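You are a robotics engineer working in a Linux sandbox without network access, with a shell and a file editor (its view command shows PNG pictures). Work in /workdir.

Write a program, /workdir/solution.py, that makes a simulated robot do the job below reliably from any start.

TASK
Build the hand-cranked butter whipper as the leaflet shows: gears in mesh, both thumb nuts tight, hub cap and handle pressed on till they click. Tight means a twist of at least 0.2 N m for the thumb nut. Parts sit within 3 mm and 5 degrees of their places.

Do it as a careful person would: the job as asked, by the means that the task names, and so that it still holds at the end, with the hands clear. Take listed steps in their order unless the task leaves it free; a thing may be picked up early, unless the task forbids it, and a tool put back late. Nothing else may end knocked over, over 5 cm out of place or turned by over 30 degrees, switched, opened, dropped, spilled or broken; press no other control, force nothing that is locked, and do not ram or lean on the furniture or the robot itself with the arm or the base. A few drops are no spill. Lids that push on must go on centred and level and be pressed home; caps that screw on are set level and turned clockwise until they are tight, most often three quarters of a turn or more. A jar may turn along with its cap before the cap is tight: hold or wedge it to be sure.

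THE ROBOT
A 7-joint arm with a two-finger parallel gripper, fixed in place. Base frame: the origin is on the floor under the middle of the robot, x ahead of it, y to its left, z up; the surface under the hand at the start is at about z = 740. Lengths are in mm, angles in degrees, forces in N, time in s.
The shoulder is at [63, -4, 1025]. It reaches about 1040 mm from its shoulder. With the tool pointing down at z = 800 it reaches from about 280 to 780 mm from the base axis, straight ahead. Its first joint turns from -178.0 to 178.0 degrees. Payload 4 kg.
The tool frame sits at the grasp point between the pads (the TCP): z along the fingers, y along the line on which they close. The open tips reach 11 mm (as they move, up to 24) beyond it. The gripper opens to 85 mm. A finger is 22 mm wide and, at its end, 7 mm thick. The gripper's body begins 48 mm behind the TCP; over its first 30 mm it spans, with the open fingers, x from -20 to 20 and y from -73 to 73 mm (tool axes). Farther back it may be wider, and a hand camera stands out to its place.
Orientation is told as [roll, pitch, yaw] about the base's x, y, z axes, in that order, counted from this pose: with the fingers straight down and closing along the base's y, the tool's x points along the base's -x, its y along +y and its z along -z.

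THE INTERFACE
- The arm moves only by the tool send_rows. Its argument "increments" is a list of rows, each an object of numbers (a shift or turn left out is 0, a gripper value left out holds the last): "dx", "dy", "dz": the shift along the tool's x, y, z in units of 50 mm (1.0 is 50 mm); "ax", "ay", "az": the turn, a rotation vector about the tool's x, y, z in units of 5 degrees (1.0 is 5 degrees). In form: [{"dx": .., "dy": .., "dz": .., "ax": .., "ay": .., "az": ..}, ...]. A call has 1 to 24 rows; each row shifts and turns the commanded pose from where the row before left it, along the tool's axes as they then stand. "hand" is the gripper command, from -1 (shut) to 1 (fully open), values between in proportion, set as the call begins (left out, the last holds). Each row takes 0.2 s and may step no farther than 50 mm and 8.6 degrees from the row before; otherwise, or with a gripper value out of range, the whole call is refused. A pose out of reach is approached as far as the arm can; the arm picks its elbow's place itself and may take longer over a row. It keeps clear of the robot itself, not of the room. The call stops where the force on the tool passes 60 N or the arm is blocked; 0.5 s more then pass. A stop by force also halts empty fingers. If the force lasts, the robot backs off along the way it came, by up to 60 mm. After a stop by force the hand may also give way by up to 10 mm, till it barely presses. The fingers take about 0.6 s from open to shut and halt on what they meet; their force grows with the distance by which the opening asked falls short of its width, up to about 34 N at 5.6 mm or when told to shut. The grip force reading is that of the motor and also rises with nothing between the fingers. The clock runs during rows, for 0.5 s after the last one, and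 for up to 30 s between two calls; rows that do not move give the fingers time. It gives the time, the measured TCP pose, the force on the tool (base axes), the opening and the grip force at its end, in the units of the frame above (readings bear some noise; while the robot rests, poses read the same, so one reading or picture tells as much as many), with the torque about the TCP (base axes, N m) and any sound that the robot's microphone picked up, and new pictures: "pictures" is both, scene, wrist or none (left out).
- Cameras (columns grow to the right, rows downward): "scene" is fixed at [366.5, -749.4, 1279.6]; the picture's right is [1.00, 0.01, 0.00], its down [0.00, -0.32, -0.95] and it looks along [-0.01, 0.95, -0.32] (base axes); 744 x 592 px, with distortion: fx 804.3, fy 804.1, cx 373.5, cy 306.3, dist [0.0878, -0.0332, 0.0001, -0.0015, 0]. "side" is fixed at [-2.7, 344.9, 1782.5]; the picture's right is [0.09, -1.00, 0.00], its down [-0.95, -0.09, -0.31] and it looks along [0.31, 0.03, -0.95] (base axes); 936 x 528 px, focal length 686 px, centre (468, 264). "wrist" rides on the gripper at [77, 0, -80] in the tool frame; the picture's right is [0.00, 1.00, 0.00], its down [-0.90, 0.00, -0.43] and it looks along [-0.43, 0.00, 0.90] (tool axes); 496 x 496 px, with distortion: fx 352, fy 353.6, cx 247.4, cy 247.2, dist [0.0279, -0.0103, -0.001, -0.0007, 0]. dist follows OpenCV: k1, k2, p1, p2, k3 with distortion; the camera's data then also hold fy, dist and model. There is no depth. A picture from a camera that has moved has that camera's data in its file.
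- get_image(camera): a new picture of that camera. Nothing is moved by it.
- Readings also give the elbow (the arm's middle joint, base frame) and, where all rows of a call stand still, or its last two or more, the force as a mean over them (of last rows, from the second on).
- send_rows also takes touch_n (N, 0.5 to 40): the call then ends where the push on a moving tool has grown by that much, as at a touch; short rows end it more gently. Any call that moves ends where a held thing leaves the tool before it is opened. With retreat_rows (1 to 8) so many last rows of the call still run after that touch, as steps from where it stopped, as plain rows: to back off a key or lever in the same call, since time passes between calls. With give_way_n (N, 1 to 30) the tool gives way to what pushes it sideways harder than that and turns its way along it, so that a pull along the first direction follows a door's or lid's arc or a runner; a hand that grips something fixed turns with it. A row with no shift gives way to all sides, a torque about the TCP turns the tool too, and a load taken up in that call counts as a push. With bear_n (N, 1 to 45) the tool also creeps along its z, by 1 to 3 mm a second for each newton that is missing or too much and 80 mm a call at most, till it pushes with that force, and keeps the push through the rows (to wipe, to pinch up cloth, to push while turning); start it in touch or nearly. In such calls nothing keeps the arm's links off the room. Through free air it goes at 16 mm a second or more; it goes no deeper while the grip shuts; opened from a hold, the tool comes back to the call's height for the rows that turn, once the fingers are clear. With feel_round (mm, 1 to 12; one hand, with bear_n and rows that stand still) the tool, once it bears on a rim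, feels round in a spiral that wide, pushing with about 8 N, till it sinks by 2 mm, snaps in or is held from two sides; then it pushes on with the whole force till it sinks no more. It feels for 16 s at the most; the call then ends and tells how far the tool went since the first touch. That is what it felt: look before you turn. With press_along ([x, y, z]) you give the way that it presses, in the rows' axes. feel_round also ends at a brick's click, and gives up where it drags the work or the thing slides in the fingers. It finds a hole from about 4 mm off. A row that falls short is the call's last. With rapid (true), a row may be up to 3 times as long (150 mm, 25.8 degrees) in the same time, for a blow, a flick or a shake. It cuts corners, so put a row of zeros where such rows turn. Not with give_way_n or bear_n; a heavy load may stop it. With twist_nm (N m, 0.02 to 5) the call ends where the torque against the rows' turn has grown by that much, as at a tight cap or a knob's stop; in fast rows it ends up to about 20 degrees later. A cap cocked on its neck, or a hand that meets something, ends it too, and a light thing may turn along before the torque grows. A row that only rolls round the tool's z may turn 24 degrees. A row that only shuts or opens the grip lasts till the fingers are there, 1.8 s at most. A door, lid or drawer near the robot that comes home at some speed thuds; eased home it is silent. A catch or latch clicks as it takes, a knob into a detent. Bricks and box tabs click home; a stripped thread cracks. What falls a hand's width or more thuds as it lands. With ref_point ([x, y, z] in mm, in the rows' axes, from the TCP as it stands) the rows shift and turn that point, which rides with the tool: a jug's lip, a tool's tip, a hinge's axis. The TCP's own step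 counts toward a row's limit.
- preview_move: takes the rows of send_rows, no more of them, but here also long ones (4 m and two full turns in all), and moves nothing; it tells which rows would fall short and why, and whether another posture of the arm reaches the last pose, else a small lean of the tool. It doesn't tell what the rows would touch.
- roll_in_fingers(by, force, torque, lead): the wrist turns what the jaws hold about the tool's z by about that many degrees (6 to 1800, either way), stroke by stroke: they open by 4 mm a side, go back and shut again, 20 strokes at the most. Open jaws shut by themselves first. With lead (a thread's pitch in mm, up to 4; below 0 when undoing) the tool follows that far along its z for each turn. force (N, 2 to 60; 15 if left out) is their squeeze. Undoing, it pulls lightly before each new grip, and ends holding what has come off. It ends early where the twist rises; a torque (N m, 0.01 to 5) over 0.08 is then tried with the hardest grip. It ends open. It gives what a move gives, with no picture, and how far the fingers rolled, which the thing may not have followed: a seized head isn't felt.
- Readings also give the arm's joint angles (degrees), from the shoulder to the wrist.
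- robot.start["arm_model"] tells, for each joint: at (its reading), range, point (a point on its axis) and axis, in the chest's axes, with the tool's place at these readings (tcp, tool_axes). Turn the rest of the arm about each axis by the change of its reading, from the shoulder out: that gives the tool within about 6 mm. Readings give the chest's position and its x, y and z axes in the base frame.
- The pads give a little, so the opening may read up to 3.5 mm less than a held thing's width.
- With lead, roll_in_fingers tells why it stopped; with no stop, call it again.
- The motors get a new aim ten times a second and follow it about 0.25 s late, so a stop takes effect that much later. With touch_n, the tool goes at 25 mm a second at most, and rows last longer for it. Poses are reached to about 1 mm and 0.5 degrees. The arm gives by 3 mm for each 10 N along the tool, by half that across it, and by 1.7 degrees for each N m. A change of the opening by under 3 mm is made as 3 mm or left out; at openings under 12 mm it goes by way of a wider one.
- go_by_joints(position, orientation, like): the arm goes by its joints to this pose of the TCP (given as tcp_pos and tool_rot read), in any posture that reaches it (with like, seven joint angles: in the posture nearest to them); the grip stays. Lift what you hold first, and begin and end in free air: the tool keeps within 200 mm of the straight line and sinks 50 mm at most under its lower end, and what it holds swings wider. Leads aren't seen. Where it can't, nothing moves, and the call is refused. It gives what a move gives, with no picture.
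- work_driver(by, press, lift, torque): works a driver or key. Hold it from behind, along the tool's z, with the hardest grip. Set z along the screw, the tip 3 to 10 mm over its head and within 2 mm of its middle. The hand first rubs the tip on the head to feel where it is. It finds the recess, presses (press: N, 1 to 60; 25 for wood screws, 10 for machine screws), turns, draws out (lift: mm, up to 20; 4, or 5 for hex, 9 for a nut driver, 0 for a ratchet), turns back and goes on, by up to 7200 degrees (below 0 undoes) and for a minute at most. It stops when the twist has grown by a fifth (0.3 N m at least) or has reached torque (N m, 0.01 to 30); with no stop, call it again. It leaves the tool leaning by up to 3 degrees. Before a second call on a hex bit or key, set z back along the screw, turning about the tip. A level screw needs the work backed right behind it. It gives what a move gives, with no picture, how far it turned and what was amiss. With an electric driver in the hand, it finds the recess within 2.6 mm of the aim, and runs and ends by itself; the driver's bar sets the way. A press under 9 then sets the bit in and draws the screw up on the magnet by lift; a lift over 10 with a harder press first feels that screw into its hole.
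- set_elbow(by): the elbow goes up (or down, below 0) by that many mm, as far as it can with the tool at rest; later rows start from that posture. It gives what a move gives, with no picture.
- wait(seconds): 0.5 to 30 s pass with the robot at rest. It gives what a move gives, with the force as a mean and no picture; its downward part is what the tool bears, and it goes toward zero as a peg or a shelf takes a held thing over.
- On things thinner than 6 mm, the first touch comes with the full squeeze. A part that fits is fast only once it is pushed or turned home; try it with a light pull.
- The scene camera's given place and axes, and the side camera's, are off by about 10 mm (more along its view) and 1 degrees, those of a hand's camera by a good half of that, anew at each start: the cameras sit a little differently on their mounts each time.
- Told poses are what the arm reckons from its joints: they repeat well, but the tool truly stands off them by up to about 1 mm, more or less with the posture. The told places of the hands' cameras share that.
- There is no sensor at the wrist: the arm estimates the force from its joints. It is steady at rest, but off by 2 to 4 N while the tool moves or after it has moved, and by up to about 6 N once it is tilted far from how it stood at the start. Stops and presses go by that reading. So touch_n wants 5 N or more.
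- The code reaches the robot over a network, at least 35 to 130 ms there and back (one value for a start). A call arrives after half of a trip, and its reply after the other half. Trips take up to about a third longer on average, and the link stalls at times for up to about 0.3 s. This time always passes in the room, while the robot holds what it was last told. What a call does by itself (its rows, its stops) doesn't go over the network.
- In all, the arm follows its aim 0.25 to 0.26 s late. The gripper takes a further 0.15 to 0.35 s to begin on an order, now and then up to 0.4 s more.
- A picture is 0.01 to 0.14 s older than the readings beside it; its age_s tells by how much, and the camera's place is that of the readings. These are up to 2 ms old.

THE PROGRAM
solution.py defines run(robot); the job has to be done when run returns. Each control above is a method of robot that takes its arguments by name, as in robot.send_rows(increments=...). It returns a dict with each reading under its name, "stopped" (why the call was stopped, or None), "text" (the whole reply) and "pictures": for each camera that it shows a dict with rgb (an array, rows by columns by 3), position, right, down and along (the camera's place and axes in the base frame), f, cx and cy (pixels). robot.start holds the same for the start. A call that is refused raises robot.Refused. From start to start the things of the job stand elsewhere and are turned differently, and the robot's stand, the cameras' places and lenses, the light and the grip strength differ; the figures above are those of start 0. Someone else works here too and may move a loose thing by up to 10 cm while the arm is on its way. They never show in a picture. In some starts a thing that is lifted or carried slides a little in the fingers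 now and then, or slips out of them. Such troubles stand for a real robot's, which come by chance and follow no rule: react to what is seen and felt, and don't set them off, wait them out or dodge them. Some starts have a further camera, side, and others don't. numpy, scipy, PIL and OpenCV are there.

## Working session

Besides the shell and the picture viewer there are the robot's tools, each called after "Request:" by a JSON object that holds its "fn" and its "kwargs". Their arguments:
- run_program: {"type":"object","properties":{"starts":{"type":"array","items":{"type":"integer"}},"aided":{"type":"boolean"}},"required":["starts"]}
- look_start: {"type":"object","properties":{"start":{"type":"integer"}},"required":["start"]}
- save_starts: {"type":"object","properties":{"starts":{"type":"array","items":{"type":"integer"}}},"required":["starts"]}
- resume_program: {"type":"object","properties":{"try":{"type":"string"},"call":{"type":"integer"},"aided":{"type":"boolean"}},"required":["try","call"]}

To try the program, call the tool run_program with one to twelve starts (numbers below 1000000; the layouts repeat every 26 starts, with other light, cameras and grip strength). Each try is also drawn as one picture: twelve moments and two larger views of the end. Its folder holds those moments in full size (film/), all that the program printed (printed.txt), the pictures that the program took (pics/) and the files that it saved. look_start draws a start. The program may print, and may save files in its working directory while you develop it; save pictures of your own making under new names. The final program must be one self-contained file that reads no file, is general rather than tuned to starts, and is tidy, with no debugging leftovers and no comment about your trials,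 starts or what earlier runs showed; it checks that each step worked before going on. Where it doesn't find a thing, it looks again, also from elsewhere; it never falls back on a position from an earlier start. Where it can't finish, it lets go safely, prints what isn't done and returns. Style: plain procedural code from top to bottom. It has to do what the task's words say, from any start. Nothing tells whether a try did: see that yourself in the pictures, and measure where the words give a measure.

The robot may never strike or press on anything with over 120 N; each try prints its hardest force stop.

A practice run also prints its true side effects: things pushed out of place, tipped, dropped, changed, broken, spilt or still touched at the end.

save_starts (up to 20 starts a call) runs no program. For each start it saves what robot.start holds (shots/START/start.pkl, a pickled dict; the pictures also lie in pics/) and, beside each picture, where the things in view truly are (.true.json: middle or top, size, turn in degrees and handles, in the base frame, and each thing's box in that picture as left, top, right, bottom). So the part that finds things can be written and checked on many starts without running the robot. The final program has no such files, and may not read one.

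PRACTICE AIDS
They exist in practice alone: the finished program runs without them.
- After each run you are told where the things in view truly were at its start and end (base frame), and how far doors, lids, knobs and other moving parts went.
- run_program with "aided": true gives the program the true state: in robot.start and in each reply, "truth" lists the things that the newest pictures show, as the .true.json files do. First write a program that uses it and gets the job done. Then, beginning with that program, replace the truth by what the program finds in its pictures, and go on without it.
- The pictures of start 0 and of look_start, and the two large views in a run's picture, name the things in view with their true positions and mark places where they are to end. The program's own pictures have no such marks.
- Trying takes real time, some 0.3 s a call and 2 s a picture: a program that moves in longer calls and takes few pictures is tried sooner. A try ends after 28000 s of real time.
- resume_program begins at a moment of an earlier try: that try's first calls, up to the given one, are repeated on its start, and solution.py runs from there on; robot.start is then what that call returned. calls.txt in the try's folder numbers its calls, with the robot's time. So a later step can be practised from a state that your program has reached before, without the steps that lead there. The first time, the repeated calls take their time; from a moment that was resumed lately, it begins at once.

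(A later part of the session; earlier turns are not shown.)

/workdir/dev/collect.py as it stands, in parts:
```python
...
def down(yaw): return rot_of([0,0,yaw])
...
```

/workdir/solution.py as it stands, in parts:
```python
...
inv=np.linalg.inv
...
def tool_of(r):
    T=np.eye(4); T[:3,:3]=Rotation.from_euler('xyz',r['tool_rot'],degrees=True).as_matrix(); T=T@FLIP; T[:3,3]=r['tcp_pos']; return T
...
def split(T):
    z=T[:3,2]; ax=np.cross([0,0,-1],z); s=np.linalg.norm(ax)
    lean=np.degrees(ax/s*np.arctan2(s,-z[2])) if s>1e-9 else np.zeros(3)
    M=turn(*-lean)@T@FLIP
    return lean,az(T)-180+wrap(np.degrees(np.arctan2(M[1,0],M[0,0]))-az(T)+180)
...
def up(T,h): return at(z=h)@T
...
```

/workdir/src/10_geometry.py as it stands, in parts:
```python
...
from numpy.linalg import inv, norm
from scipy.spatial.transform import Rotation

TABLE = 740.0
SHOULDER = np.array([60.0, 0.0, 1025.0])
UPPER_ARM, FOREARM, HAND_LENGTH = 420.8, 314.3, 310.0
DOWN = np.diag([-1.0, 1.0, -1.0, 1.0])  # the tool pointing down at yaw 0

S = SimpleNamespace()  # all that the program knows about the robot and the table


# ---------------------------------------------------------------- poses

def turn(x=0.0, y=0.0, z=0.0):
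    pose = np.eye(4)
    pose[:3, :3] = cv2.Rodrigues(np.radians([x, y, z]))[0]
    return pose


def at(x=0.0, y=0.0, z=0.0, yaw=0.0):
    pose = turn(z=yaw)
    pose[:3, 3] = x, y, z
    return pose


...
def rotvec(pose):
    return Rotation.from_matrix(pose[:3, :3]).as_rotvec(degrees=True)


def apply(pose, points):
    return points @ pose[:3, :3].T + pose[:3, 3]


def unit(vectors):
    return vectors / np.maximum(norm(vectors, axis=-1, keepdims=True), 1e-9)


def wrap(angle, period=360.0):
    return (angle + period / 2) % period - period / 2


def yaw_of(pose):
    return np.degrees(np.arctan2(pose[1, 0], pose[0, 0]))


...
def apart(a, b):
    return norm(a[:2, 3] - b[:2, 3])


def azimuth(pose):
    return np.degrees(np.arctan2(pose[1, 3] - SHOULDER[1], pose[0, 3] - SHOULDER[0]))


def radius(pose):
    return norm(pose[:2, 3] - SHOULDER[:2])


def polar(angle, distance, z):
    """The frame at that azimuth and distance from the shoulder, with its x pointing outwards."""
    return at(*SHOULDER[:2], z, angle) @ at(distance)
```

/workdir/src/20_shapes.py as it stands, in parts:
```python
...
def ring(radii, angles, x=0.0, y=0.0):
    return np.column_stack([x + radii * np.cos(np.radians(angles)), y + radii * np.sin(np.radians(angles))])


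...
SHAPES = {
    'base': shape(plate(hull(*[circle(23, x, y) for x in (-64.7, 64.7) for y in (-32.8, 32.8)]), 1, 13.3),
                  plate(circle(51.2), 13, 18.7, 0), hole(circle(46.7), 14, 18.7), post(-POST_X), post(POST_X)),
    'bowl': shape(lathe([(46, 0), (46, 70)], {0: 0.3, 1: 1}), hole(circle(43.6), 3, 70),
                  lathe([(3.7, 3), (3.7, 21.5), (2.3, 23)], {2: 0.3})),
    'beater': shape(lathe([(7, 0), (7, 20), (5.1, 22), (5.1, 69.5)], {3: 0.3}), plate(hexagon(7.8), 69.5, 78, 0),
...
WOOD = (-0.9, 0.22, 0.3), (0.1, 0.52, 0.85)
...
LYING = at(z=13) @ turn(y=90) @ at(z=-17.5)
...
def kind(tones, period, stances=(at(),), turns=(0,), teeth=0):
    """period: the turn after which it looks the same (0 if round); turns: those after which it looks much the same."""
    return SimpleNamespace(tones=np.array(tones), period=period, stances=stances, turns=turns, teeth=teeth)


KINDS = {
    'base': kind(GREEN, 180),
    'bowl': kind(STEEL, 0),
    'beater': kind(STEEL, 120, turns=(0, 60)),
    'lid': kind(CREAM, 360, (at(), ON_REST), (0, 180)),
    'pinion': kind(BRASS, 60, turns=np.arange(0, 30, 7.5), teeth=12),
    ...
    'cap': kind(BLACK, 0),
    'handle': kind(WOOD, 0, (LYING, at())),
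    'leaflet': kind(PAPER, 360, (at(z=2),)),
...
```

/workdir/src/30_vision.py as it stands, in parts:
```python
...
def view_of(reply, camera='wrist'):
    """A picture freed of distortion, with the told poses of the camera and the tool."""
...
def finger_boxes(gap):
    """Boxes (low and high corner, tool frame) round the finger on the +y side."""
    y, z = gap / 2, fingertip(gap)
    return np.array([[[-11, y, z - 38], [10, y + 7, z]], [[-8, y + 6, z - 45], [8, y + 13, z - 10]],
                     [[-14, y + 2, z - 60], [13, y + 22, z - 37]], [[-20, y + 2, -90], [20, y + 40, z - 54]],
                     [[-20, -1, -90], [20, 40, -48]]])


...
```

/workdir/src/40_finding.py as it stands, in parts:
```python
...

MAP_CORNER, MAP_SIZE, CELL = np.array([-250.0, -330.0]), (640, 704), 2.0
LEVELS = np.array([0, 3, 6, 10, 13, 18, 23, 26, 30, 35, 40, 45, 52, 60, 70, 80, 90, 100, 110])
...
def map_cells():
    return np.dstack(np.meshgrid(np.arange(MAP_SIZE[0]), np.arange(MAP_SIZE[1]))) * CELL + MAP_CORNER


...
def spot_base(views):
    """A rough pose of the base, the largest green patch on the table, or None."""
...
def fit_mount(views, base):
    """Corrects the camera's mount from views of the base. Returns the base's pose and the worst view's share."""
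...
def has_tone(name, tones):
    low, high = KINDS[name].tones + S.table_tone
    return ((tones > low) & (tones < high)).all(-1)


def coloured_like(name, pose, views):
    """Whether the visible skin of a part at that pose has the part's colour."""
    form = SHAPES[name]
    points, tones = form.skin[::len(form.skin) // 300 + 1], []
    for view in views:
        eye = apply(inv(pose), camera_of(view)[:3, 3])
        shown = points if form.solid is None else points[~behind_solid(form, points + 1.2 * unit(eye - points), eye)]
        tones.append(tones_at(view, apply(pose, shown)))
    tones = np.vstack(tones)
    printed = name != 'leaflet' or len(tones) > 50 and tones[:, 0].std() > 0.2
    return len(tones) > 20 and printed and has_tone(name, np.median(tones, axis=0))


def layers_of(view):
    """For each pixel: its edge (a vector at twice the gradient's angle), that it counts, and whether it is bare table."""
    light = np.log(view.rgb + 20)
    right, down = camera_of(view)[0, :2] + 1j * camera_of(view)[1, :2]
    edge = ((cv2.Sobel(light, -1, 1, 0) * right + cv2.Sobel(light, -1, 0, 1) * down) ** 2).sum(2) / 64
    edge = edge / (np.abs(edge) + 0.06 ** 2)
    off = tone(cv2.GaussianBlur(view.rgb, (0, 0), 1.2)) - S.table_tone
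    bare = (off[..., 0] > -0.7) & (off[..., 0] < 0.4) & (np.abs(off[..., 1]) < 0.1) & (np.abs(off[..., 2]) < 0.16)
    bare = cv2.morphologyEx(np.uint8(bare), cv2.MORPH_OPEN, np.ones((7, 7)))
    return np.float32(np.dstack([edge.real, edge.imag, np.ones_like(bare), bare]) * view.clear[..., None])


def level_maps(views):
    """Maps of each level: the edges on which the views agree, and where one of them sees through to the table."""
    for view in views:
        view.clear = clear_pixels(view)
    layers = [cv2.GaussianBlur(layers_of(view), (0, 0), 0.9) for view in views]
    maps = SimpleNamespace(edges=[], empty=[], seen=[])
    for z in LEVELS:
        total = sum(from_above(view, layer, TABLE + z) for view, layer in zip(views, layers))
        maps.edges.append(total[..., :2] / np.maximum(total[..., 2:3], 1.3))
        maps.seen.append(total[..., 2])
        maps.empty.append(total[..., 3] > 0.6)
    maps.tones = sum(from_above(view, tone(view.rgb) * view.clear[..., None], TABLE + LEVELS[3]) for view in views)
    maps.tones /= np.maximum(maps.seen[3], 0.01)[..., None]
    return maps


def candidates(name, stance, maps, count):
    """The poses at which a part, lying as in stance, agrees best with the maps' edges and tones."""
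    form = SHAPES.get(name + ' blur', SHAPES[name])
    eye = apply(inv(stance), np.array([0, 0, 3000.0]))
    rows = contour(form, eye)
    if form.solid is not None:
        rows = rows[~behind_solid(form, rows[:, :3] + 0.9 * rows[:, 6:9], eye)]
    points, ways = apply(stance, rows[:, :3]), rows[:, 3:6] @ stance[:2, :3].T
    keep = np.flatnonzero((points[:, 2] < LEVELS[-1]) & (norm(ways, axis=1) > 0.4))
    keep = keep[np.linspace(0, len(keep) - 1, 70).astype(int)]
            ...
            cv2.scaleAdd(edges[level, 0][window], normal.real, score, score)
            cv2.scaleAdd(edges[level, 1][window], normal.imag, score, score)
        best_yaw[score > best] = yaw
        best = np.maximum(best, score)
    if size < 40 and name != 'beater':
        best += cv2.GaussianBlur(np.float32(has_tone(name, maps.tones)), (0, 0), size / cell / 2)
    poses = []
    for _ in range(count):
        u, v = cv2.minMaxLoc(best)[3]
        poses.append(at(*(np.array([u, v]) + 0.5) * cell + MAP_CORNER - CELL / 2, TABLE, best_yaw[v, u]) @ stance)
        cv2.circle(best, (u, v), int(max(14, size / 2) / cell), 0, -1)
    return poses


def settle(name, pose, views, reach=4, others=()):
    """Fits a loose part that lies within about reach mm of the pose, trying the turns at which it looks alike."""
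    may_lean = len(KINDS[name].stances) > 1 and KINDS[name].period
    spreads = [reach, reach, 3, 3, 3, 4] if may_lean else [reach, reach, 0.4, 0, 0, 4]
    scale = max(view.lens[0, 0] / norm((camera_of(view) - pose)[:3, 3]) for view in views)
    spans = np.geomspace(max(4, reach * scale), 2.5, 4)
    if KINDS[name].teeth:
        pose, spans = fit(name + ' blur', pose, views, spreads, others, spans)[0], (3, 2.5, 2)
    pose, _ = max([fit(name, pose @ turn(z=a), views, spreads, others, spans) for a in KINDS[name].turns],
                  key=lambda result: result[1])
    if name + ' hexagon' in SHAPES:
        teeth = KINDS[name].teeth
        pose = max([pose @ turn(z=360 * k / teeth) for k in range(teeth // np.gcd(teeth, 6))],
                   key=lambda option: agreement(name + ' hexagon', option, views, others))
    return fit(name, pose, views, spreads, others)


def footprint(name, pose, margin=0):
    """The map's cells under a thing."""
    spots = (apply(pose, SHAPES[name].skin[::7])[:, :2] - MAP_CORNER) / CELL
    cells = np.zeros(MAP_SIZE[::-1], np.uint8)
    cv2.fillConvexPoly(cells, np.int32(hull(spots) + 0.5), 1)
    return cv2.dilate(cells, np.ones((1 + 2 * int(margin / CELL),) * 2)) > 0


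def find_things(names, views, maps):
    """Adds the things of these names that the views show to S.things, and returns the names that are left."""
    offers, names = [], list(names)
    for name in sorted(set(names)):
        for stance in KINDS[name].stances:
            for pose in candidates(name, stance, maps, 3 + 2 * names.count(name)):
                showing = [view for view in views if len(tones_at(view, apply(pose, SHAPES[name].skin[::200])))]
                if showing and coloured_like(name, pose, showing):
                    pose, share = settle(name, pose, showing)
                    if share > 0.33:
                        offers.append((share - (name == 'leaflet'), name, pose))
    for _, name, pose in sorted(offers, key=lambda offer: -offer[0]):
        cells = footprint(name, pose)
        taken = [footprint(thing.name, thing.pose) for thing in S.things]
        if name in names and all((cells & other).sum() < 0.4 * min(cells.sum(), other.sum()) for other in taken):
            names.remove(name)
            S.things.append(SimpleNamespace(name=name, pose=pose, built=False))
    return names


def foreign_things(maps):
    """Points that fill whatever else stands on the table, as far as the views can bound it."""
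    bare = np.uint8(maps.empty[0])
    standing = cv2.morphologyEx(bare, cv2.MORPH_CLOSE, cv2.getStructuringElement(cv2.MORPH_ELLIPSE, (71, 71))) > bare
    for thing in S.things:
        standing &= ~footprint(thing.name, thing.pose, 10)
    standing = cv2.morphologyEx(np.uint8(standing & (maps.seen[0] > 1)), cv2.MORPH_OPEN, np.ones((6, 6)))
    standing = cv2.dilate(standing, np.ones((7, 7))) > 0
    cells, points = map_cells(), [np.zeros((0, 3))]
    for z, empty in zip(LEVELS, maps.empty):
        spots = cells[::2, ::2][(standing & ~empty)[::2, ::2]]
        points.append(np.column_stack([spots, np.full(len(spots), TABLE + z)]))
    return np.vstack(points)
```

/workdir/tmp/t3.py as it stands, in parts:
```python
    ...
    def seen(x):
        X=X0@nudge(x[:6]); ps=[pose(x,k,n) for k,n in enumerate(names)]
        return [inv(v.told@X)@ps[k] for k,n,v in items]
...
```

View /workdir/tmp/a.jpg

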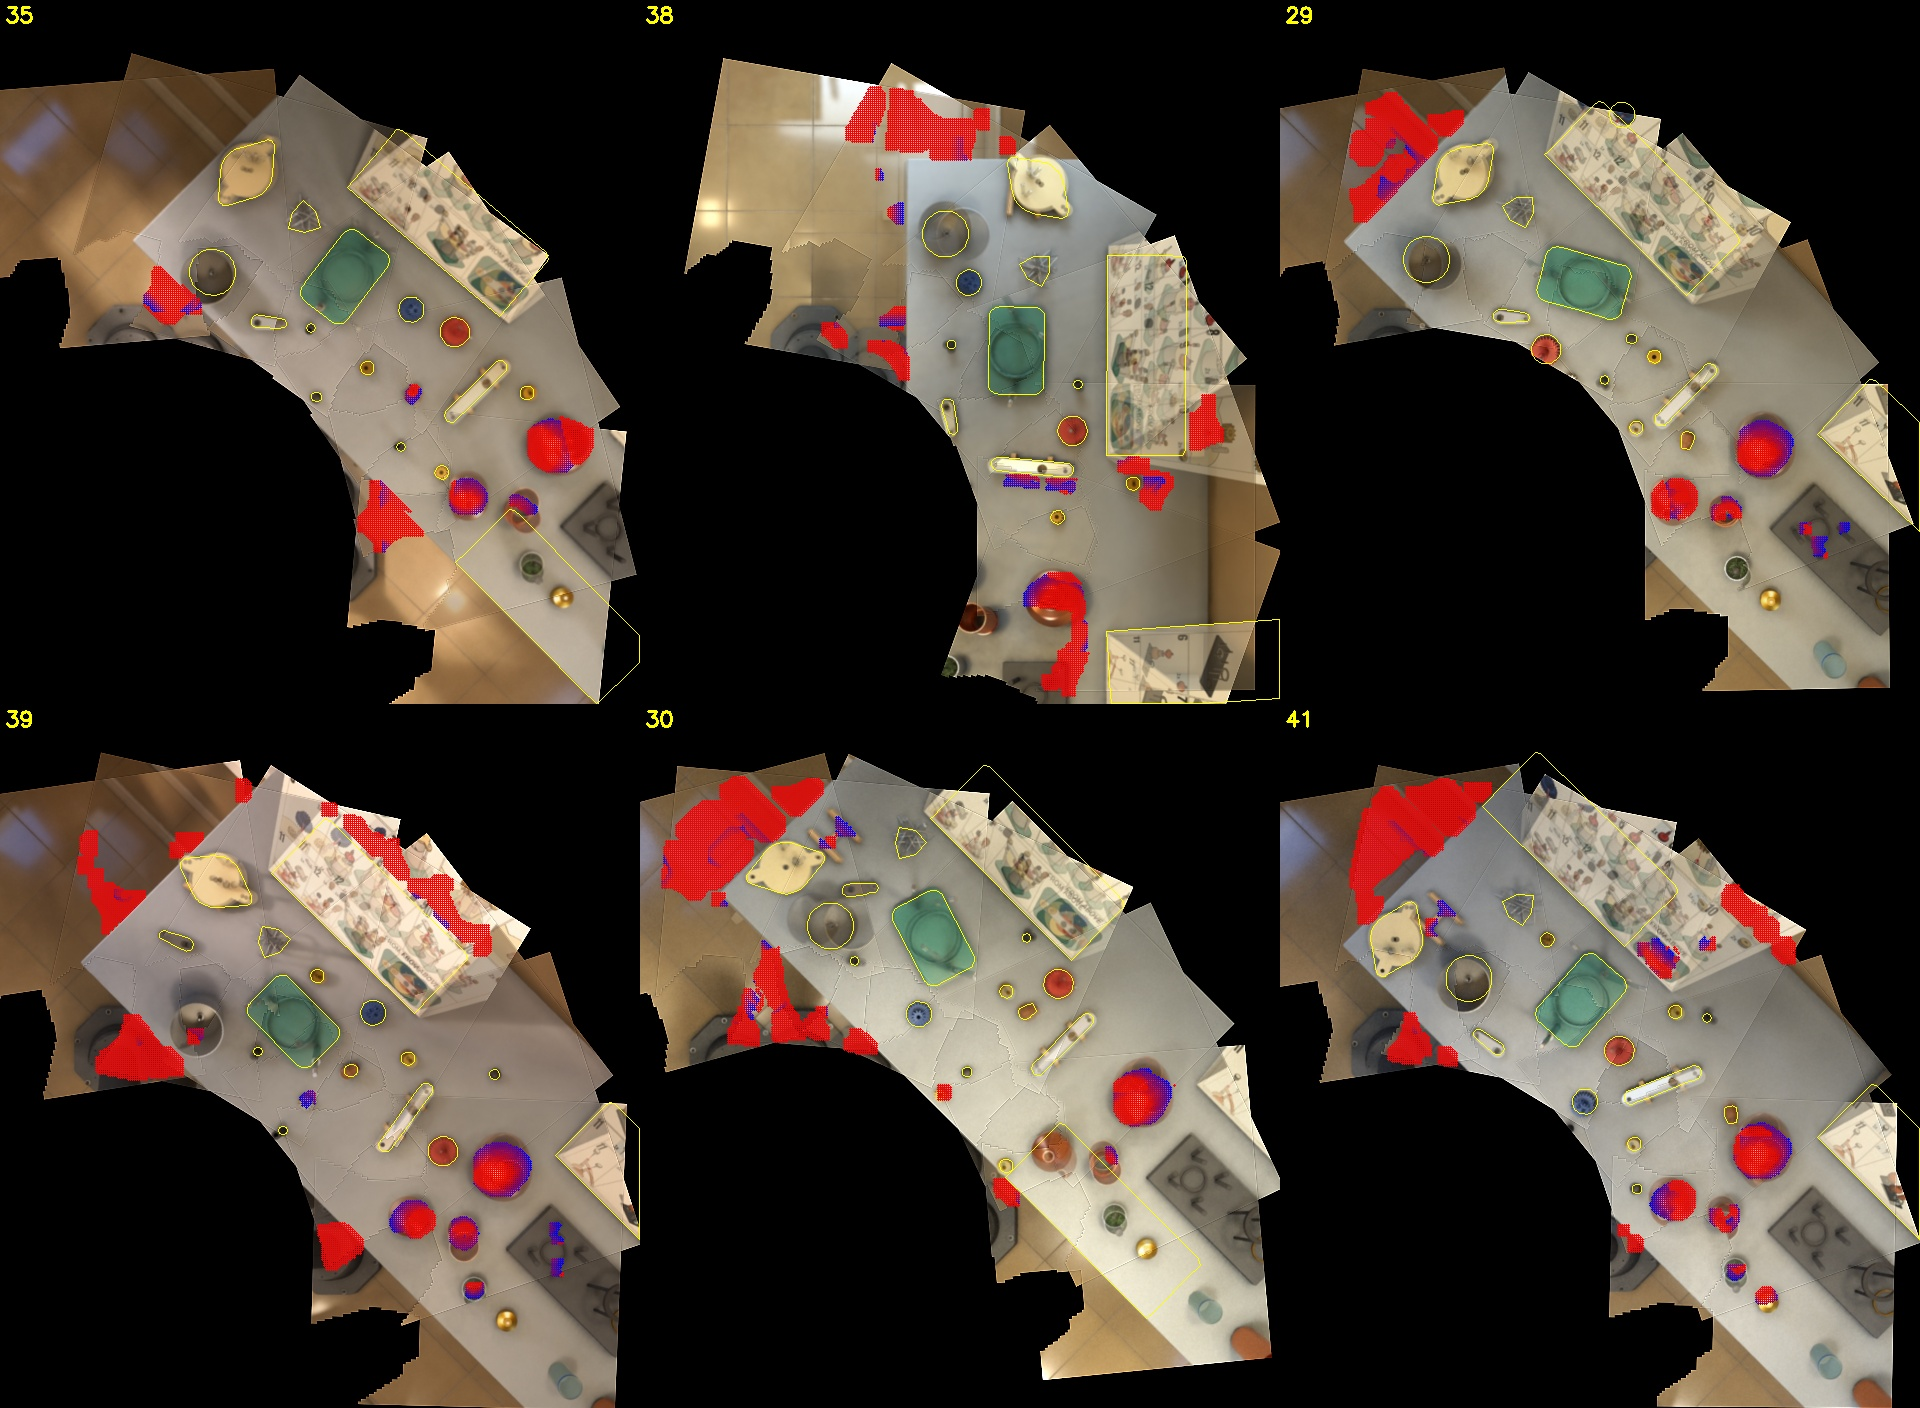

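```bash
cd /workdir; python - <<'EOF'
p='/workdir/src/40_finding.py'; s=open(p).read()
s=s.replace("""    printed = name != 'leaflet' or len(tones) > 50 and tones[:, 0].std() > 0.2
    return len(tones) > 20 and printed and has_tone(name, np.median(tones, axis=0))
""","""    if len(tones) < 20 or name == 'leaflet' and np.median(np.abs(np.diff(tones[:, 0]))) < 0.05:
        return False
    return has_tone(name, tones).mean() > 0.35
""")
s=s.replace('"""Whether the visible skin of a part at that pose has the part\'s colour."""','"""Whether the visible skin of a thing at that pose has the thing\'s colour, and the leaflet its print."""')
s=s.replace("(np.abs(off[..., 1]) < 0.1) & (np.abs(off[..., 2]) < 0.16)","(np.abs(off[..., 1]) < 0.15) & (np.abs(off[..., 2]) < 0.27)")
s=s.replace("(off[..., 0] > -0.7) & (off[..., 0] < 0.4)","(np.abs(off[..., 0] + 0.1) < 0.65)")
s=s.replace("        maps.empty.append(total[..., 3] > 0.6)\n","        maps.bare.append(total[..., 3])\n").replace("edges=[], empty=[], seen=[]","edges=[], seen=[], bare=[]")
s=s.replace("and where one of them sees through to the table.","how many see it, and how many see bare table behind.")
s=s.replace("""        u, v = cv2.minMaxLoc(best)[3]
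        poses.append(at(*(np.array([u, v]) + 0.5) * cell + MAP_CORNER - CELL / 2, TABLE, best_yaw[v, u]) @ stance)
""","""        _, score, _, (u, v) = cv2.minMaxLoc(best)
        x, y = (np.array([u, v]) + 0.5) * cell + MAP_CORNER - CELL / 2
        poses.append((at(x, y, TABLE, best_yaw[v, u]) @ stance, score))
""")
s=s.replace("agrees best with the maps' edges and tones.","agrees best with the maps' edges and tones, with scores.")
s=s.replace("for pose in candidates(name","for pose, score in candidates(name").replace("offers.append((share - (name == 'leaflet'), name, pose))","offers.append((score - 1 if name == 'leaflet' else share, name, pose))")
s=s.replace("""    pose, _ = max([fit(name, pose @ turn(z=a), views, spreads, others, spans) for a in KINDS[name].turns],
                  key=lambda result: result[1])
""","""    middle = (pose @ at(z=17.5))[:3, 3]
    options = [at(*middle, a) @ at(*-middle) @ pose for a in KINDS[name].turns]
    pose = max([fit(name, option, views, spreads, others, spans) for option in options], key=lambda fitted: fitted[1])[0]
""")
a=s.index("def foreign_things(")
s=s[:a]+'''def foreign_things(maps):
    """Points that fill whatever else stands on the table, as far as the views can bound it."""
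    bare = cv2.morphologyEx(np.uint8(maps.bare[0] > 0.6 * maps.seen[0] + 0.3), cv2.MORPH_OPEN, np.ones((13, 13)))
    table = max(cv2.findContours(bare, cv2.RETR_EXTERNAL, cv2.CHAIN_APPROX_NONE)[0], key=cv2.contourArea)
    table = cv2.erode(cv2.fillConvexPoly(np.zeros_like(bare), cv2.convexHull(table), 1), np.ones((9, 9)))
    standing = (table > 0) & (maps.seen[0] > 1.5) & (maps.bare[0] < 0.6)
    for thing in S.things:
        standing &= ~footprint(thing.name, thing.pose, 10)
    standing = cv2.dilate(cv2.morphologyEx(np.uint8(standing), cv2.MORPH_OPEN, np.ones((6, 6))), np.ones((9, 9))) > 0
    cells, points = map_cells(), [[0, 0, 0]]
    for z, bare in zip(LEVELS, maps.bare):
        spots = cells[::2, ::2][(standing & (bare < 0.6))[::2, ::2]]
        points.append(np.column_stack([spots, np.full(len(spots), TABLE + z)]))
    return np.vstack(points)
'''
s=s.replace("np.array([-250.0, -330.0]), (640, 704), 2.0","np.array([-250.0, -440.0]), (640, 736), 2.0")
open(p,'w').write(s)
p='/workdir/src/20_shapes.py'; s=open(p).read()
s=s.replace("kind(WOOD, 0, (LYING, at()))","kind(WOOD, 0, (LYING, at()), (0, 40, 140, 180, 220, 320))")
open(p,'w').write(s)
p='/workdir/src/10_geometry.py'; s=open(p).read()
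s=s.replace("from scipy.spatial.transform import Rotation","from scipy.spatial import cKDTree\nfrom scipy.spatial.transform import Rotation")
s=s.replace("""S = SimpleNamespace()  # all that the program knows about the robot and the table
""",'''S = SimpleNamespace()  # all that the program knows about the robot and the table


class Trouble(Exception):
    """A step did not go as planned."""
''')
s+='''

def raised(pose, height):
    return at(z=height) @ pose


def spun(pose, angle, pivot):
    """The pose, turned about the vertical through the pivot's origin."""
    return at(*pivot[:3, 3], angle) @ at(*-pivot[:3, 3]) @ pose
'''
open(p,'w').write(s)
p='/workdir/src/40_finding.py'; s=open(p).read()
s=s.replace("""    middle = (pose @ at(z=17.5))[:3, 3]
    options = [at(*middle, a) @ at(*-middle) @ pose for a in KINDS[name].turns]
""","""    options = [spun(pose, a, pose @ at(z=17.5)) for a in KINDS[name].turns]
""")
open(p,'w').write(s)
EOF
cat > src/50_motion.py <<'EOF'


# ---------------------------------------------------------------- moving the arm

FULL_STRETCH = 722.0  # from the shoulder to the wrist
TRAVEL_HEIGHT = TABLE + 200  # of the lowest point of the hand and its load
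TRAVEL_RADIUS = 590.0


def arm_for(tool):
    """The arm's stretch, its elbow's height and the wrist's bend and roll for a tool pose, with the elbow up."""
    wrist = tool[:3, 3] - HAND_LENGTH * tool[:3, 2] - SHOULDER
    stretch, out = norm(wrist), unit(wrist)
    cos = min((FOREARM ** 2 + stretch ** 2 - UPPER_ARM ** 2) / (2 * FOREARM * stretch), 1.0)
    forearm = cos * out - np.sqrt(1 - cos ** 2) * unit([0, 0, 1] - out[2] * out)
    x, y, z = forearm @ tool[:3, :3]
    return SimpleNamespace(stretch=stretch, elbow=SHOULDER[2] + wrist[2] - FOREARM * forearm[2],
                           bend=np.degrees(np.arccos(z)), roll=np.degrees(np.arctan2(y, x)))


def within_reach(tool):
    """The pose, drawn in towards the robot as far as the arm needs."""
    while arm_for(tool).stretch > FULL_STRETCH:
        tool = at(*-2 * polar(azimuth(tool), 0, 0)[:3, 0]) @ tool
    return tool


def lean_and_yaw(tool):
    """Splits the tool's orientation into a lean (rotation vector) and a yaw that follows the wrist's roll."""
    axis = np.cross([0, 0, -1], tool[:3, 2])
    lean = unit(axis) * np.degrees(np.arctan2(norm(axis), -tool[2, 2]))
    about = azimuth(tool) + arm_for(tool).roll - 180
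    return np.r_[lean, about + wrap(yaw_of(turn(*-lean) @ tool @ DOWN) - about)]


def line(start, end, step=45.0, angle=7.5):
    """Tool poses from start to end, at most step mm and angle degrees apart."""
    first, last, shift = lean_and_yaw(start), lean_and_yaw(end), end[:3, 3] - start[:3, 3]
    turning = norm(last[:3] - first[:3]) + abs(last[3] - first[3])
    count = int(np.ceil(max(norm(shift) / step, turning / angle, 1)))
    poses = []
    for share in np.arange(1, count + 1) / count:
        now = first + share * (last - first)
        poses.append(at(*start[:3, 3] + share * shift) @ turn(*now[:3]) @ turn(z=now[3]) @ DOWN)
    return poses


def rows_for(poses):
    rows = []
    for start, end in zip([S.aim] + poses, poses):
        change = inv(start) @ end
        rows.append(dict(zip(('dx', 'dy', 'dz', 'ax', 'ay', 'az'), np.r_[change[:3, 3] / 50, rotvec(change) / 5].tolist())))
    return rows


def note(reply):
    S.reply, S.tool = reply, tool_of(reply)
    S.heard += str(reply.get('heard', ''))


def send(poses, gap=None, pictures='none', **guards):
    """Moves through the poses. Returns False where one of the guards stopped the move."""
    if gap is not None:
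        guards['hand'] = float(np.clip(gap / 42.5 - 1, -1, 1))
    for first in range(0, len(poses), 24):
        batch = poses[first:first + 24]
        wanted = pictures if first + 24 >= len(poses) else 'none'
        note(S.robot.send_rows(increments=rows_for(batch), pictures=wanted, **guards))
        S.aim, stopped = batch[-1], S.reply['stopped']
        missed = norm((S.aim - S.tool)[:3, 3])
        if stopped and "row's line" in stopped:
            S.aim = raised(S.aim, S.tool[2, 3] - S.aim[2, 3])
        elif stopped or 'out of reach' in S.reply['text']:
            S.aim = S.tool
        if S.held and abs(S.reply['finger_gap'] - S.held.gap) > 2.5 and gap is None:
            S.held.lost, S.held = True, None
            raise Trouble('it slipped out of the fingers')
        if stopped and ('touch_n' in guards or 'twist_nm' in guards):
            return False
        if stopped or 'out of reach' in S.reply['text'] and missed > 8:
            raise Trouble(stopped or 'a pose was out of reach')
    return True


def set_gap(gap):
    send([S.aim], gap)


def look(poses=(), gap=None):
    """Moves through the poses in free air and takes a picture. Later moves start from where the tool truly is."""
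    poses = list(poses) or [S.aim]
    send(poses + poses[-1:], gap, 'wrist')
    view = view_of(S.reply)
    S.camera_places.append(inv(view.tool) @ view.told)
    place = np.mean(S.camera_places, axis=0)
    place[:3, :3] = Rotation.from_matrix(place[:3, :3]).as_matrix()
    S.aim = S.tool = view.tool = view.told @ inv(place)  # the camera's pose is told more finely than the TCP's
    return view


def overhead(tool):
    """The pose above this one at which the hand and its load clear all that stands on the table."""
    points = hand_points(40)
    if S.held:
        points = np.vstack([points, apply(S.held.grip, SHAPES[S.held.name].skin[::20])])
    return raised(tool, max(0.0, TRAVEL_HEIGHT - apply(tool, points)[:, 2].min()))


def route(goal):
    """Poses that lead up, round the robot and down to the goal."""
    ends = [overhead(S.aim), overhead(goal)]
    if apart(*ends) > 150:
        ends[1:1] = [polar(azimuth(end), min(0, TRAVEL_RADIUS - radius(end)), 0) @ inv(polar(azimuth(end), 0, 0)) @ end
                     for end in ends]
    poses = [S.aim]
    for corner in ends + [goal]:
        corner = within_reach(corner)
        if not np.allclose(corner, poses[-1], atol=1e-3):
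            poses += line(poses[-1], corner)
    return [within_reach(pose) for pose in poses[1:]]


def lift_elbow():
    """Brings the elbow back up where turns of the wrist have swung it aside."""
    sunk = arm_for(S.tool).elbow - S.reply['elbow'][2]
    if sunk > 25:
        note(S.robot.set_elbow(by=float(sunk)))
EOF
cat > src/60_planning.py <<'EOF'


# ---------------------------------------------------------------- choosing a grasp

def box_points(low, high, spacing):
    """Points on the faces of a box."""
    sides = [np.linspace(a, b, int((b - a) / spacing) + 2) for a, b in zip(low, high)]
    points = np.stack(np.meshgrid(*sides), -1).reshape(-1, 3)
    return points[((points == low) | (points == high)).any(1)]


def hand_points(gap):
    """Points on the hand's surface, in the tool's frame. The fingertips may come close to what lies below them."""
    boxes = finger_boxes(gap)[:4]
    boxes[0, 1] += 1, 0, -1.5
    finger = np.vstack([box_points(*box, spacing) for box, spacing in zip(boxes, (3, 4, 5, 7))])
    body = [box_points(*box, 8) for box in (([-30, -40, -95], [30, 40, -48]), ([38, -25, -128], [105, 25, -73]),
                                            ([-60, -25, -130], [-30, 25, -82]), ([35, -48, -168], [83, 48, -126]))]
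    wrist = [np.column_stack([ring(42.0, np.arange(0, 360, 15)), np.full(24, z)]) for z in range(-300, -85, 12)]
    return np.vstack([finger, finger * [1, -1, 1]] + body + wrist)
EOF
cat > src/70_survey.py <<'EOF'


# ---------------------------------------------------------------- looking over the table

def vantage(angle, distance, z=1085.0, lean=25.0, yaw=180.0):
    """A tool pose for looking; at a lean of 25 degrees the camera looks straight down."""
    return polar(angle, distance, z) @ turn(z=yaw) @ DOWN @ turn(y=lean)


def look_from(vantages):
    return [look(route(pose), None if S.held else 85) for pose in vantages]


def sweep(shift=0):
    """Pictures of the whole table within reach: an outer row and an inner one."""
    outer = [vantage(angle - shift, 585, 1085 + 4 * shift) for angle in np.linspace(-24, 81, 8)]
    inner = [vantage(angle - shift, 420, 1050 + 4 * shift) for angle in np.linspace(-15, 80, 6)]
    return look_from(inner[::-1] + outer)


def take_normal_posture():
    joints = S.reply['joint angles']
    if abs(joints[2]) > 35 or abs(joints[4]) > 60 or min(joints[3], joints[5]) < 0:
        angle = float(np.clip(azimuth(S.tool), 0, 70))
        goal = vantage(angle, 560, 1085)
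        orientation = Rotation.from_matrix((goal @ DOWN)[:3, :3]).as_euler('xyz', degrees=True)
        note(S.robot.go_by_joints(position=goal[:3, 3].tolist(), orientation=orientation.tolist(),
                                  like=[angle, 20, 0, 70, 0, 65, 0]))
        S.aim = S.tool


def calibrate(base):
    """Looks at the base with the hand turned four ways, to learn how the camera sits on it. Returns the base's pose."""
    angle, distance = azimuth(base), min(radius(base), 640)
    poses = [vantage(angle, distance, TABLE + 215, 0, 180 + roll) for roll in (-115, -40, 40, 115)]
    views = look_from(poses + [vantage(angle, distance - 30, TABLE + 230)])
    base = spot_base(views)
    if base is not None:
        base, share = fit_mount(views, base)
        if share > 0.35:
            return base
    S.mount = np.eye(4)
    return None
EOF
cat > dev/wrap.py <<'EOF'


# ================================================================ DEV ONLY
import pickle, time, traceback
np.set_printoptions(precision=1, suppress=True, linewidth=170)
DEV = SimpleNamespace(shots=[], n=0, truth=[], log=open('log.txt', 'w'), t0=time.time())
NAMES={'whipper base':'base','whipper bowl':'bowl','geared lid':'lid','bridge bar':'bar','wire beater':'beater','brass pinion':'pinion','blue double gear':'blue gear','red crank gear':'red gear','crank arm':'crank','black spacer sleeve':'sleeve','thumb nut':'nut','black hub cap':'cap','wooden crank handle':'handle','whipper leaflet':'leaflet'}
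def dbg(*a):
    print(DEV.n, *[round(float(x), 2) if isinstance(x, (float, np.floating)) else x for x in a], file=DEV.log, flush=True)
_note, _look, _run = note, look, run
def note(reply):
    DEV.n += 1
    if reply.get('truth'): DEV.truth = reply['truth']
    if reply.get('stopped') and "row's line" not in reply['stopped']: dbg('   STOPPED', reply['stopped'][:110])
    if 'out of reach' in reply['text']: dbg('   REACH', [l for l in reply['text'].split('\n') if 'reach' in l][0][:150], reply['tcp_pos'], reply['joint angles'])
    if reply.get('heard'): dbg('   heard', reply['heard'])
    _note(reply)
def look(poses=(), gap=None):
    v = _look(poses, gap); r = S.reply
    d = {k: r[k] for k in ('tcp_pos', 'tool_rot', 'finger_gap', 'joint angles')}; d.update(r['pictures']['wrist'])
    d.update(tag=f'c{DEV.n}', truth=r.get('truth'), tool=v.tool, mount=S.mount, held=(S.held.name, S.held.grip) if S.held else None,
             things=[(t.name, t.pose, t.built) for t in S.things])
    d['rgb'] = cv2.imencode('.png', d['rgb'])[1]; DEV.shots.append(d); v.index = len(DEV.shots) - 1
    return v
def run(robot):
    DEV.n = -1
    try: _run(robot)
    except Exception: print(traceback.format_exc()[-1500:])
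    finally:
        pickle.dump(DEV.shots, open('shots.pkl', 'wb')); print('calls', DEV.n, 'pics', len(DEV.shots), 'real', round(time.time() - DEV.t0), 'clock', S.reply['clock'])
EOF
cat > dev/x_survey.py <<'EOF'


def run(robot):
    S.robot, S.held, S.heard, S.things, S.camera_places = robot, None, '', [], []
    S.mount, S.calibrated = np.eye(4), False
    note(robot.start)
    S.aim = S.tool
    dbg(S.reply['joint angles'], vars(arm_for(S.tool)), S.reply['elbow'])
    take_normal_posture()
    views = sweep()
    dbg([d['joint angles'] for d in DEV.shots][::3])
    base = calibrate(spot_base(views))
    dbg(base[:3, 3], S.mount[:3, 3])
    for z in (800, 900, 1000):
      for st in range(712, 740, 3):
        r = np.sqrt(st ** 2 - (z + 310 - 1025) ** 2)
        g = vantage(20, r, z, 0)
        t = robot.preview_move(increments=rows_for([g]))['text']
        if 'every row is in reach' not in t: dbg(z, st, t[:200]); break
EOF
cat > dev/build.sh <<'EOF'
#!/bin/bash
# dev/build.sh [final | extra dev files...]
cd /workdir
if [ "$1" = final ]; then cat src/*.py | grep -v '^ *dbg(' > solution.py; else cat src/*.py "$@" dev/wrap.py > solution.py; fi
python -m py_compile solution.py && wc -l solution.py
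EOF
chmod +x dev/build.sh; dev/build.sh dev/x_survey.py
```

```text
925 solution.py
```

Request:
{"fn": "run_program", "kwargs": {"starts": [42,43,44,45], "aided": true}}

```text
start 42: the program ran to its end; ended at 51 s after 50 calls; force stops 0; side effects: none; picture: runs/023_start42/film.png
truly, at the start (base frame, mm): whipper base middle [357.0, 526.0, 807.0], turned -43.0 degrees; whipper bowl middle [174.0, 469.0, 775.0], turned -70.0 degrees; geared lid middle [165.0, 782.0, 772.0], turned 70.0 degrees; bridge bar middle [543.0, 267.0, 755.0], turned 48.0 degrees; wire beater middle [299.0, 707.0, 780.0], turned 132.0 degrees; brass pinion middle [307.0, 423.0, 745.0], turned 25.0 degrees; blue double gear middle [544.0, 498.0, 751.0], turned 27.0 degrees; red crank gear middle [396.0, 640.0, 767.0], turned 38.0 degrees; crank arm middle [464.0, 355.0, 753.0], turned -90.0 degrees; black spacer sleeve middle [566.0, 416.0, 753.0], turned 121.0 degrees; black spacer sleeve middle [612.0, 384.0, 753.0], turned -59.0 degrees; thumb nut middle [414.0, 217.0, 746.0], turned -50.0 degrees; thumb nut middle [484.0, 458.0, 746.0], turned 79.0 degrees; black hub cap middle [340.0, 321.0, 746.0], turned 55.0 degrees; wooden crank handle middle [667.0, 477.0, 753.0], turned 145.0 degrees; bar rest middle [543.0, 267.0, 746.0], turned -42.0 degrees
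truly, at the end (base frame, mm): whipper base middle [357.0, 526.0, 807.0], turned -43.0 degrees; whipper bowl middle [174.0, 469.0, 775.0], turned -70.0 degrees; geared lid middle [165.0, 782.0, 772.0], turned 70.0 degrees; bridge bar middle [543.0, 267.0, 755.0], turned 48.0 degrees; wire beater middle [299.0, 707.0, 780.0], turned 132.0 degrees; brass pinion middle [307.0, 423.0, 745.0], turned 25.0 degrees; blue double gear middle [544.0, 498.0, 751.0], turned 27.0 degrees; red crank gear middle [396.0, 640.0, 767.0], turned 38.0 degrees; crank arm middle [464.0, 355.0, 753.0], turned -90.0 degrees; black spacer sleeve middle [566.0, 416.0, 753.0], turned 121.0 degrees; black spacer sleeve middle [612.0, 384.0, 753.0], turned -59.0 degrees; thumb nut middle [414.0, 217.0, 746.0], turned -50.0 degrees; thumb nut middle [484.0, 458.0, 746.0], turned 79.0 degrees; black hub cap middle [340.0, 321.0, 746.0], turned 55.0 degrees; wooden crank handle middle [667.0, 477.0, 753.0], turned 145.0 degrees; whipper leaflet middle [528.0, 726.0, 873.0], turned -44.0 degrees
calls 20 pics 19 real 99 clock 47.9

start 43: the program ran to its end; ended at 57 s after 50 calls; force stops 0; side effects: none; picture: runs/023_start43/film.png
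truly, at the start (base frame, mm): whipper base middle [289.0, 488.0, 807.0], turned -47.0 degrees; whipper bowl middle [21.0, 582.0, 775.0], turned -76.0 degrees; geared lid middle [97.0, 782.0, 772.0], turned 39.0 degrees; bridge bar middle [490.0, 297.0, 755.0], turned 40.0 degrees; wire beater middle [147.0, 641.0, 780.0], turned 123.0 degrees; brass pinion middle [282.0, 351.0, 745.0], turned 114.0 degrees; blue double gear middle [482.0, 421.0, 751.0], turned -7.0 degrees; red crank gear middle [331.0, 622.0, 767.0], turned 167.0 degrees; crank arm middle [132.0, 447.0, 753.0], turned -144.0 degrees; black spacer sleeve middle [385.0, 143.0, 753.0], turned -12.0 degrees; black spacer sleeve middle [435.0, 503.0, 753.0], turned -143.0 degrees; thumb nut middle [296.0, 263.0, 746.0], turned -13.0 degrees; thumb nut middle [174.0, 370.0, 746.0], turned 152.0 degrees; black hub cap middle [392.0, 296.0, 746.0], turned -8.0 degrees; wooden crank handle middle [439.0, 337.0, 753.0], turned -92.0 degrees; copper onion dome middle [506.0, 117.0, 780.0], turned -45.0 degrees
truly, at the end (base frame, mm): whipper base middle [289.0, 488.0, 807.0], turned -47.0 degrees; whipper bowl middle [21.0, 582.0, 775.0], turned -76.0 degrees; geared lid middle [97.0, 782.0, 772.0], turned 39.0 degrees; bridge bar middle [490.0, 297.0, 755.0], turned 40.0 degrees; wire beater middle [147.0, 641.0, 780.0], turned 123.0 degrees; brass pinion middle [282.0, 351.0, 745.0], turned 114.0 degrees; blue double gear middle [482.0, 421.0, 751.0], turned -7.0 degrees; red crank gear middle [331.0, 622.0, 767.0], turned 167.0 degrees; crank arm middle [132.0, 447.0, 753.0], turned -144.0 degrees; black spacer sleeve middle [385.0, 143.0, 753.0], turned -12.0 degrees; black spacer sleeve middle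 [435.0, 503.0, 753.0], turned -143.0 degrees; thumb nut middle [296.0, 263.0, 746.0], turned -13.0 degrees; thumb nut middle [174.0, 370.0, 746.0], turned 152.0 degrees; black hub cap middle [392.0, 296.0, 746.0], turned -8.0 degrees; wooden crank handle middle [439.0, 337.0, 753.0], turned -92.0 degrees; bar rest middle [490.0, 297.0, 746.0], turned -50.0 degrees
calls 20 pics 19 real 109 clock 53.7

start 44: the program ran to its end; ended at 58 s after 51 calls; force stops 0; side effects: none; picture: runs/023_start44/film.png
truly, at the start (base frame, mm): whipper base middle [339.0, 589.0, 807.0], turned 26.0 degrees; whipper bowl middle [132.0, 624.0, 775.0], turned -45.0 degrees; geared lid middle [101.0, 821.0, 772.0], turned 11.0 degrees; bridge bar middle [566.0, 356.0, 755.0], turned 47.0 degrees; wire beater middle [259.0, 720.0, 780.0], turned 81.0 degrees; brass pinion middle [653.0, 331.0, 745.0], turned 162.0 degrees; blue double gear middle [372.0, 282.0, 751.0], turned 10.0 degrees; red crank gear middle [415.0, 413.0, 767.0], turned -48.0 degrees; crank arm middle [227.0, 435.0, 753.0], turned 23.0 degrees; black spacer sleeve middle [313.0, 420.0, 753.0], turned 1.0 degrees; black spacer sleeve middle [276.0, 318.0, 753.0], turned 179.0 degrees; thumb nut middle [309.0, 358.0, 746.0], turned -20.0 degrees; thumb nut middle [512.0, 545.0, 746.0], turned 47.0 degrees; black hub cap middle [450.0, 347.0, 746.0], turned 50.0 degrees; wooden crank handle middle [166.0, 492.0, 753.0], turned -63.0 degrees; copper onion dome middle [541.0, 152.0, 780.0], turned -45.0 degrees
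truly, at the end (base frame, mm): whipper base middle [339.0, 589.0, 807.0], turned 26.0 degrees; whipper bowl middle [132.0, 624.0, 775.0], turned -45.0 degrees; geared lid middle [101.0, 821.0, 772.0], turned 11.0 degrees; bridge bar middle [566.0, 356.0, 755.0], turned 47.0 degrees; wire beater middle [259.0, 720.0, 780.0], turned 81.0 degrees; brass pinion middle [653.0, 331.0, 745.0], turned 162.0 degrees; blue double gear middle [372.0, 282.0, 751.0], turned 10.0 degrees; red crank gear middle [415.0, 413.0, 767.0], turned -48.0 degrees; crank arm middle [227.0, 435.0, 753.0], turned 23.0 degrees; black spacer sleeve middle [313.0, 420.0, 753.0], turned 1.0 degrees; black spacer sleeve middle [276.0, 318.0, 753.0], turned 179.0 degrees; thumb nut middle [309.0, 358.0, 746.0], turned -20.0 degrees; thumb nut middle [512.0, 545.0, 746.0], turned 47.0 degrees; black hub cap middle [450.0, 347.0, 746.0], turned 50.0 degrees; wooden crank handle middle [166.0, 492.0, 753.0], turned -63.0 degrees; whipper leaflet middle [493.0, 756.0, 873.0], turned -45.0 degrees
calls 21 pics 19 real 109 clock 55.2

start 45: the program ran to its end; ended at 49 s after 49 calls; force stops 0; side effects: none; picture: runs/023_start45/film.png
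truly, at the start (base frame, mm): whipper base middle [293.0, 472.0, 807.0], turned -48.0 degrees; whipper bowl middle [53.0, 511.0, 775.0], turned -131.0 degrees; geared lid middle [46.0, 690.0, 771.0], turned -132.0 degrees; bridge bar middle [538.0, 267.0, 755.0], turned 39.0 degrees; wire beater middle [161.0, 611.0, 780.0], turned 17.0 degrees; brass pinion middle [374.0, 172.0, 745.0], turned 32.0 degrees; blue double gear middle [424.0, 307.0, 751.0], turned -35.0 degrees; red crank gear middle [608.0, 226.0, 767.0], turned 41.0 degrees; crank arm middle [220.0, 335.0, 753.0], turned -77.0 degrees; black spacer sleeve middle [489.0, 355.0, 753.0], turned 40.0 degrees; black spacer sleeve middle [307.0, 335.0, 753.0], turned 48.0 degrees; thumb nut middle [381.0, 366.0, 746.0], turned 65.0 degrees; thumb nut middle [541.0, 373.0, 746.0], turned -155.0 degrees; black hub cap middle [480.0, 406.0, 746.0], turned 140.0 degrees; wooden crank handle middle [410.0, 535.0, 753.0], turned 24.0 degrees; bar rest middle [538.0, 267.0, 746.0], turned -51.0 degrees
truly, at the end (base frame, mm): whipper base middle [293.0, 472.0, 807.0], turned -48.0 degrees; whipper bowl middle [53.0, 511.0, 775.0], turned -131.0 degrees; geared lid middle [46.0, 690.0, 771.0], turned -132.0 degrees; bridge bar middle [538.0, 267.0, 755.0], turned 39.0 degrees; wire beater middle [161.0, 611.0, 780.0], turned 17.0 degrees; brass pinion middle [374.0, 172.0, 745.0], turned 32.0 degrees; blue double gear middle [424.0, 307.0, 751.0], turned -35.0 degrees; red crank gear middle [608.0, 226.0, 767.0], turned 41.0 degrees; crank arm middle [220.0, 335.0, 753.0], turned -77.0 degrees; black spacer sleeve middle [489.0, 355.0, 753.0], turned 40.0 degrees; black spacer sleeve middle [307.0,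 335.0, 753.0], turned 48.0 degrees; thumb nut middle [381.0, 366.0, 746.0], turned 65.0 degrees; thumb nut middle [541.0, 373.0, 746.0], turned -155.0 degrees; black hub cap middle [480.0, 406.0, 746.0], turned 140.0 degrees; wooden crank handle middle [410.0, 535.0, 753.0], turned 24.0 degrees; whipper leaflet middle [431.0, 716.0, 873.0], turned -43.0 degrees
calls 19 pics 19 real 96 clock 46.5
```

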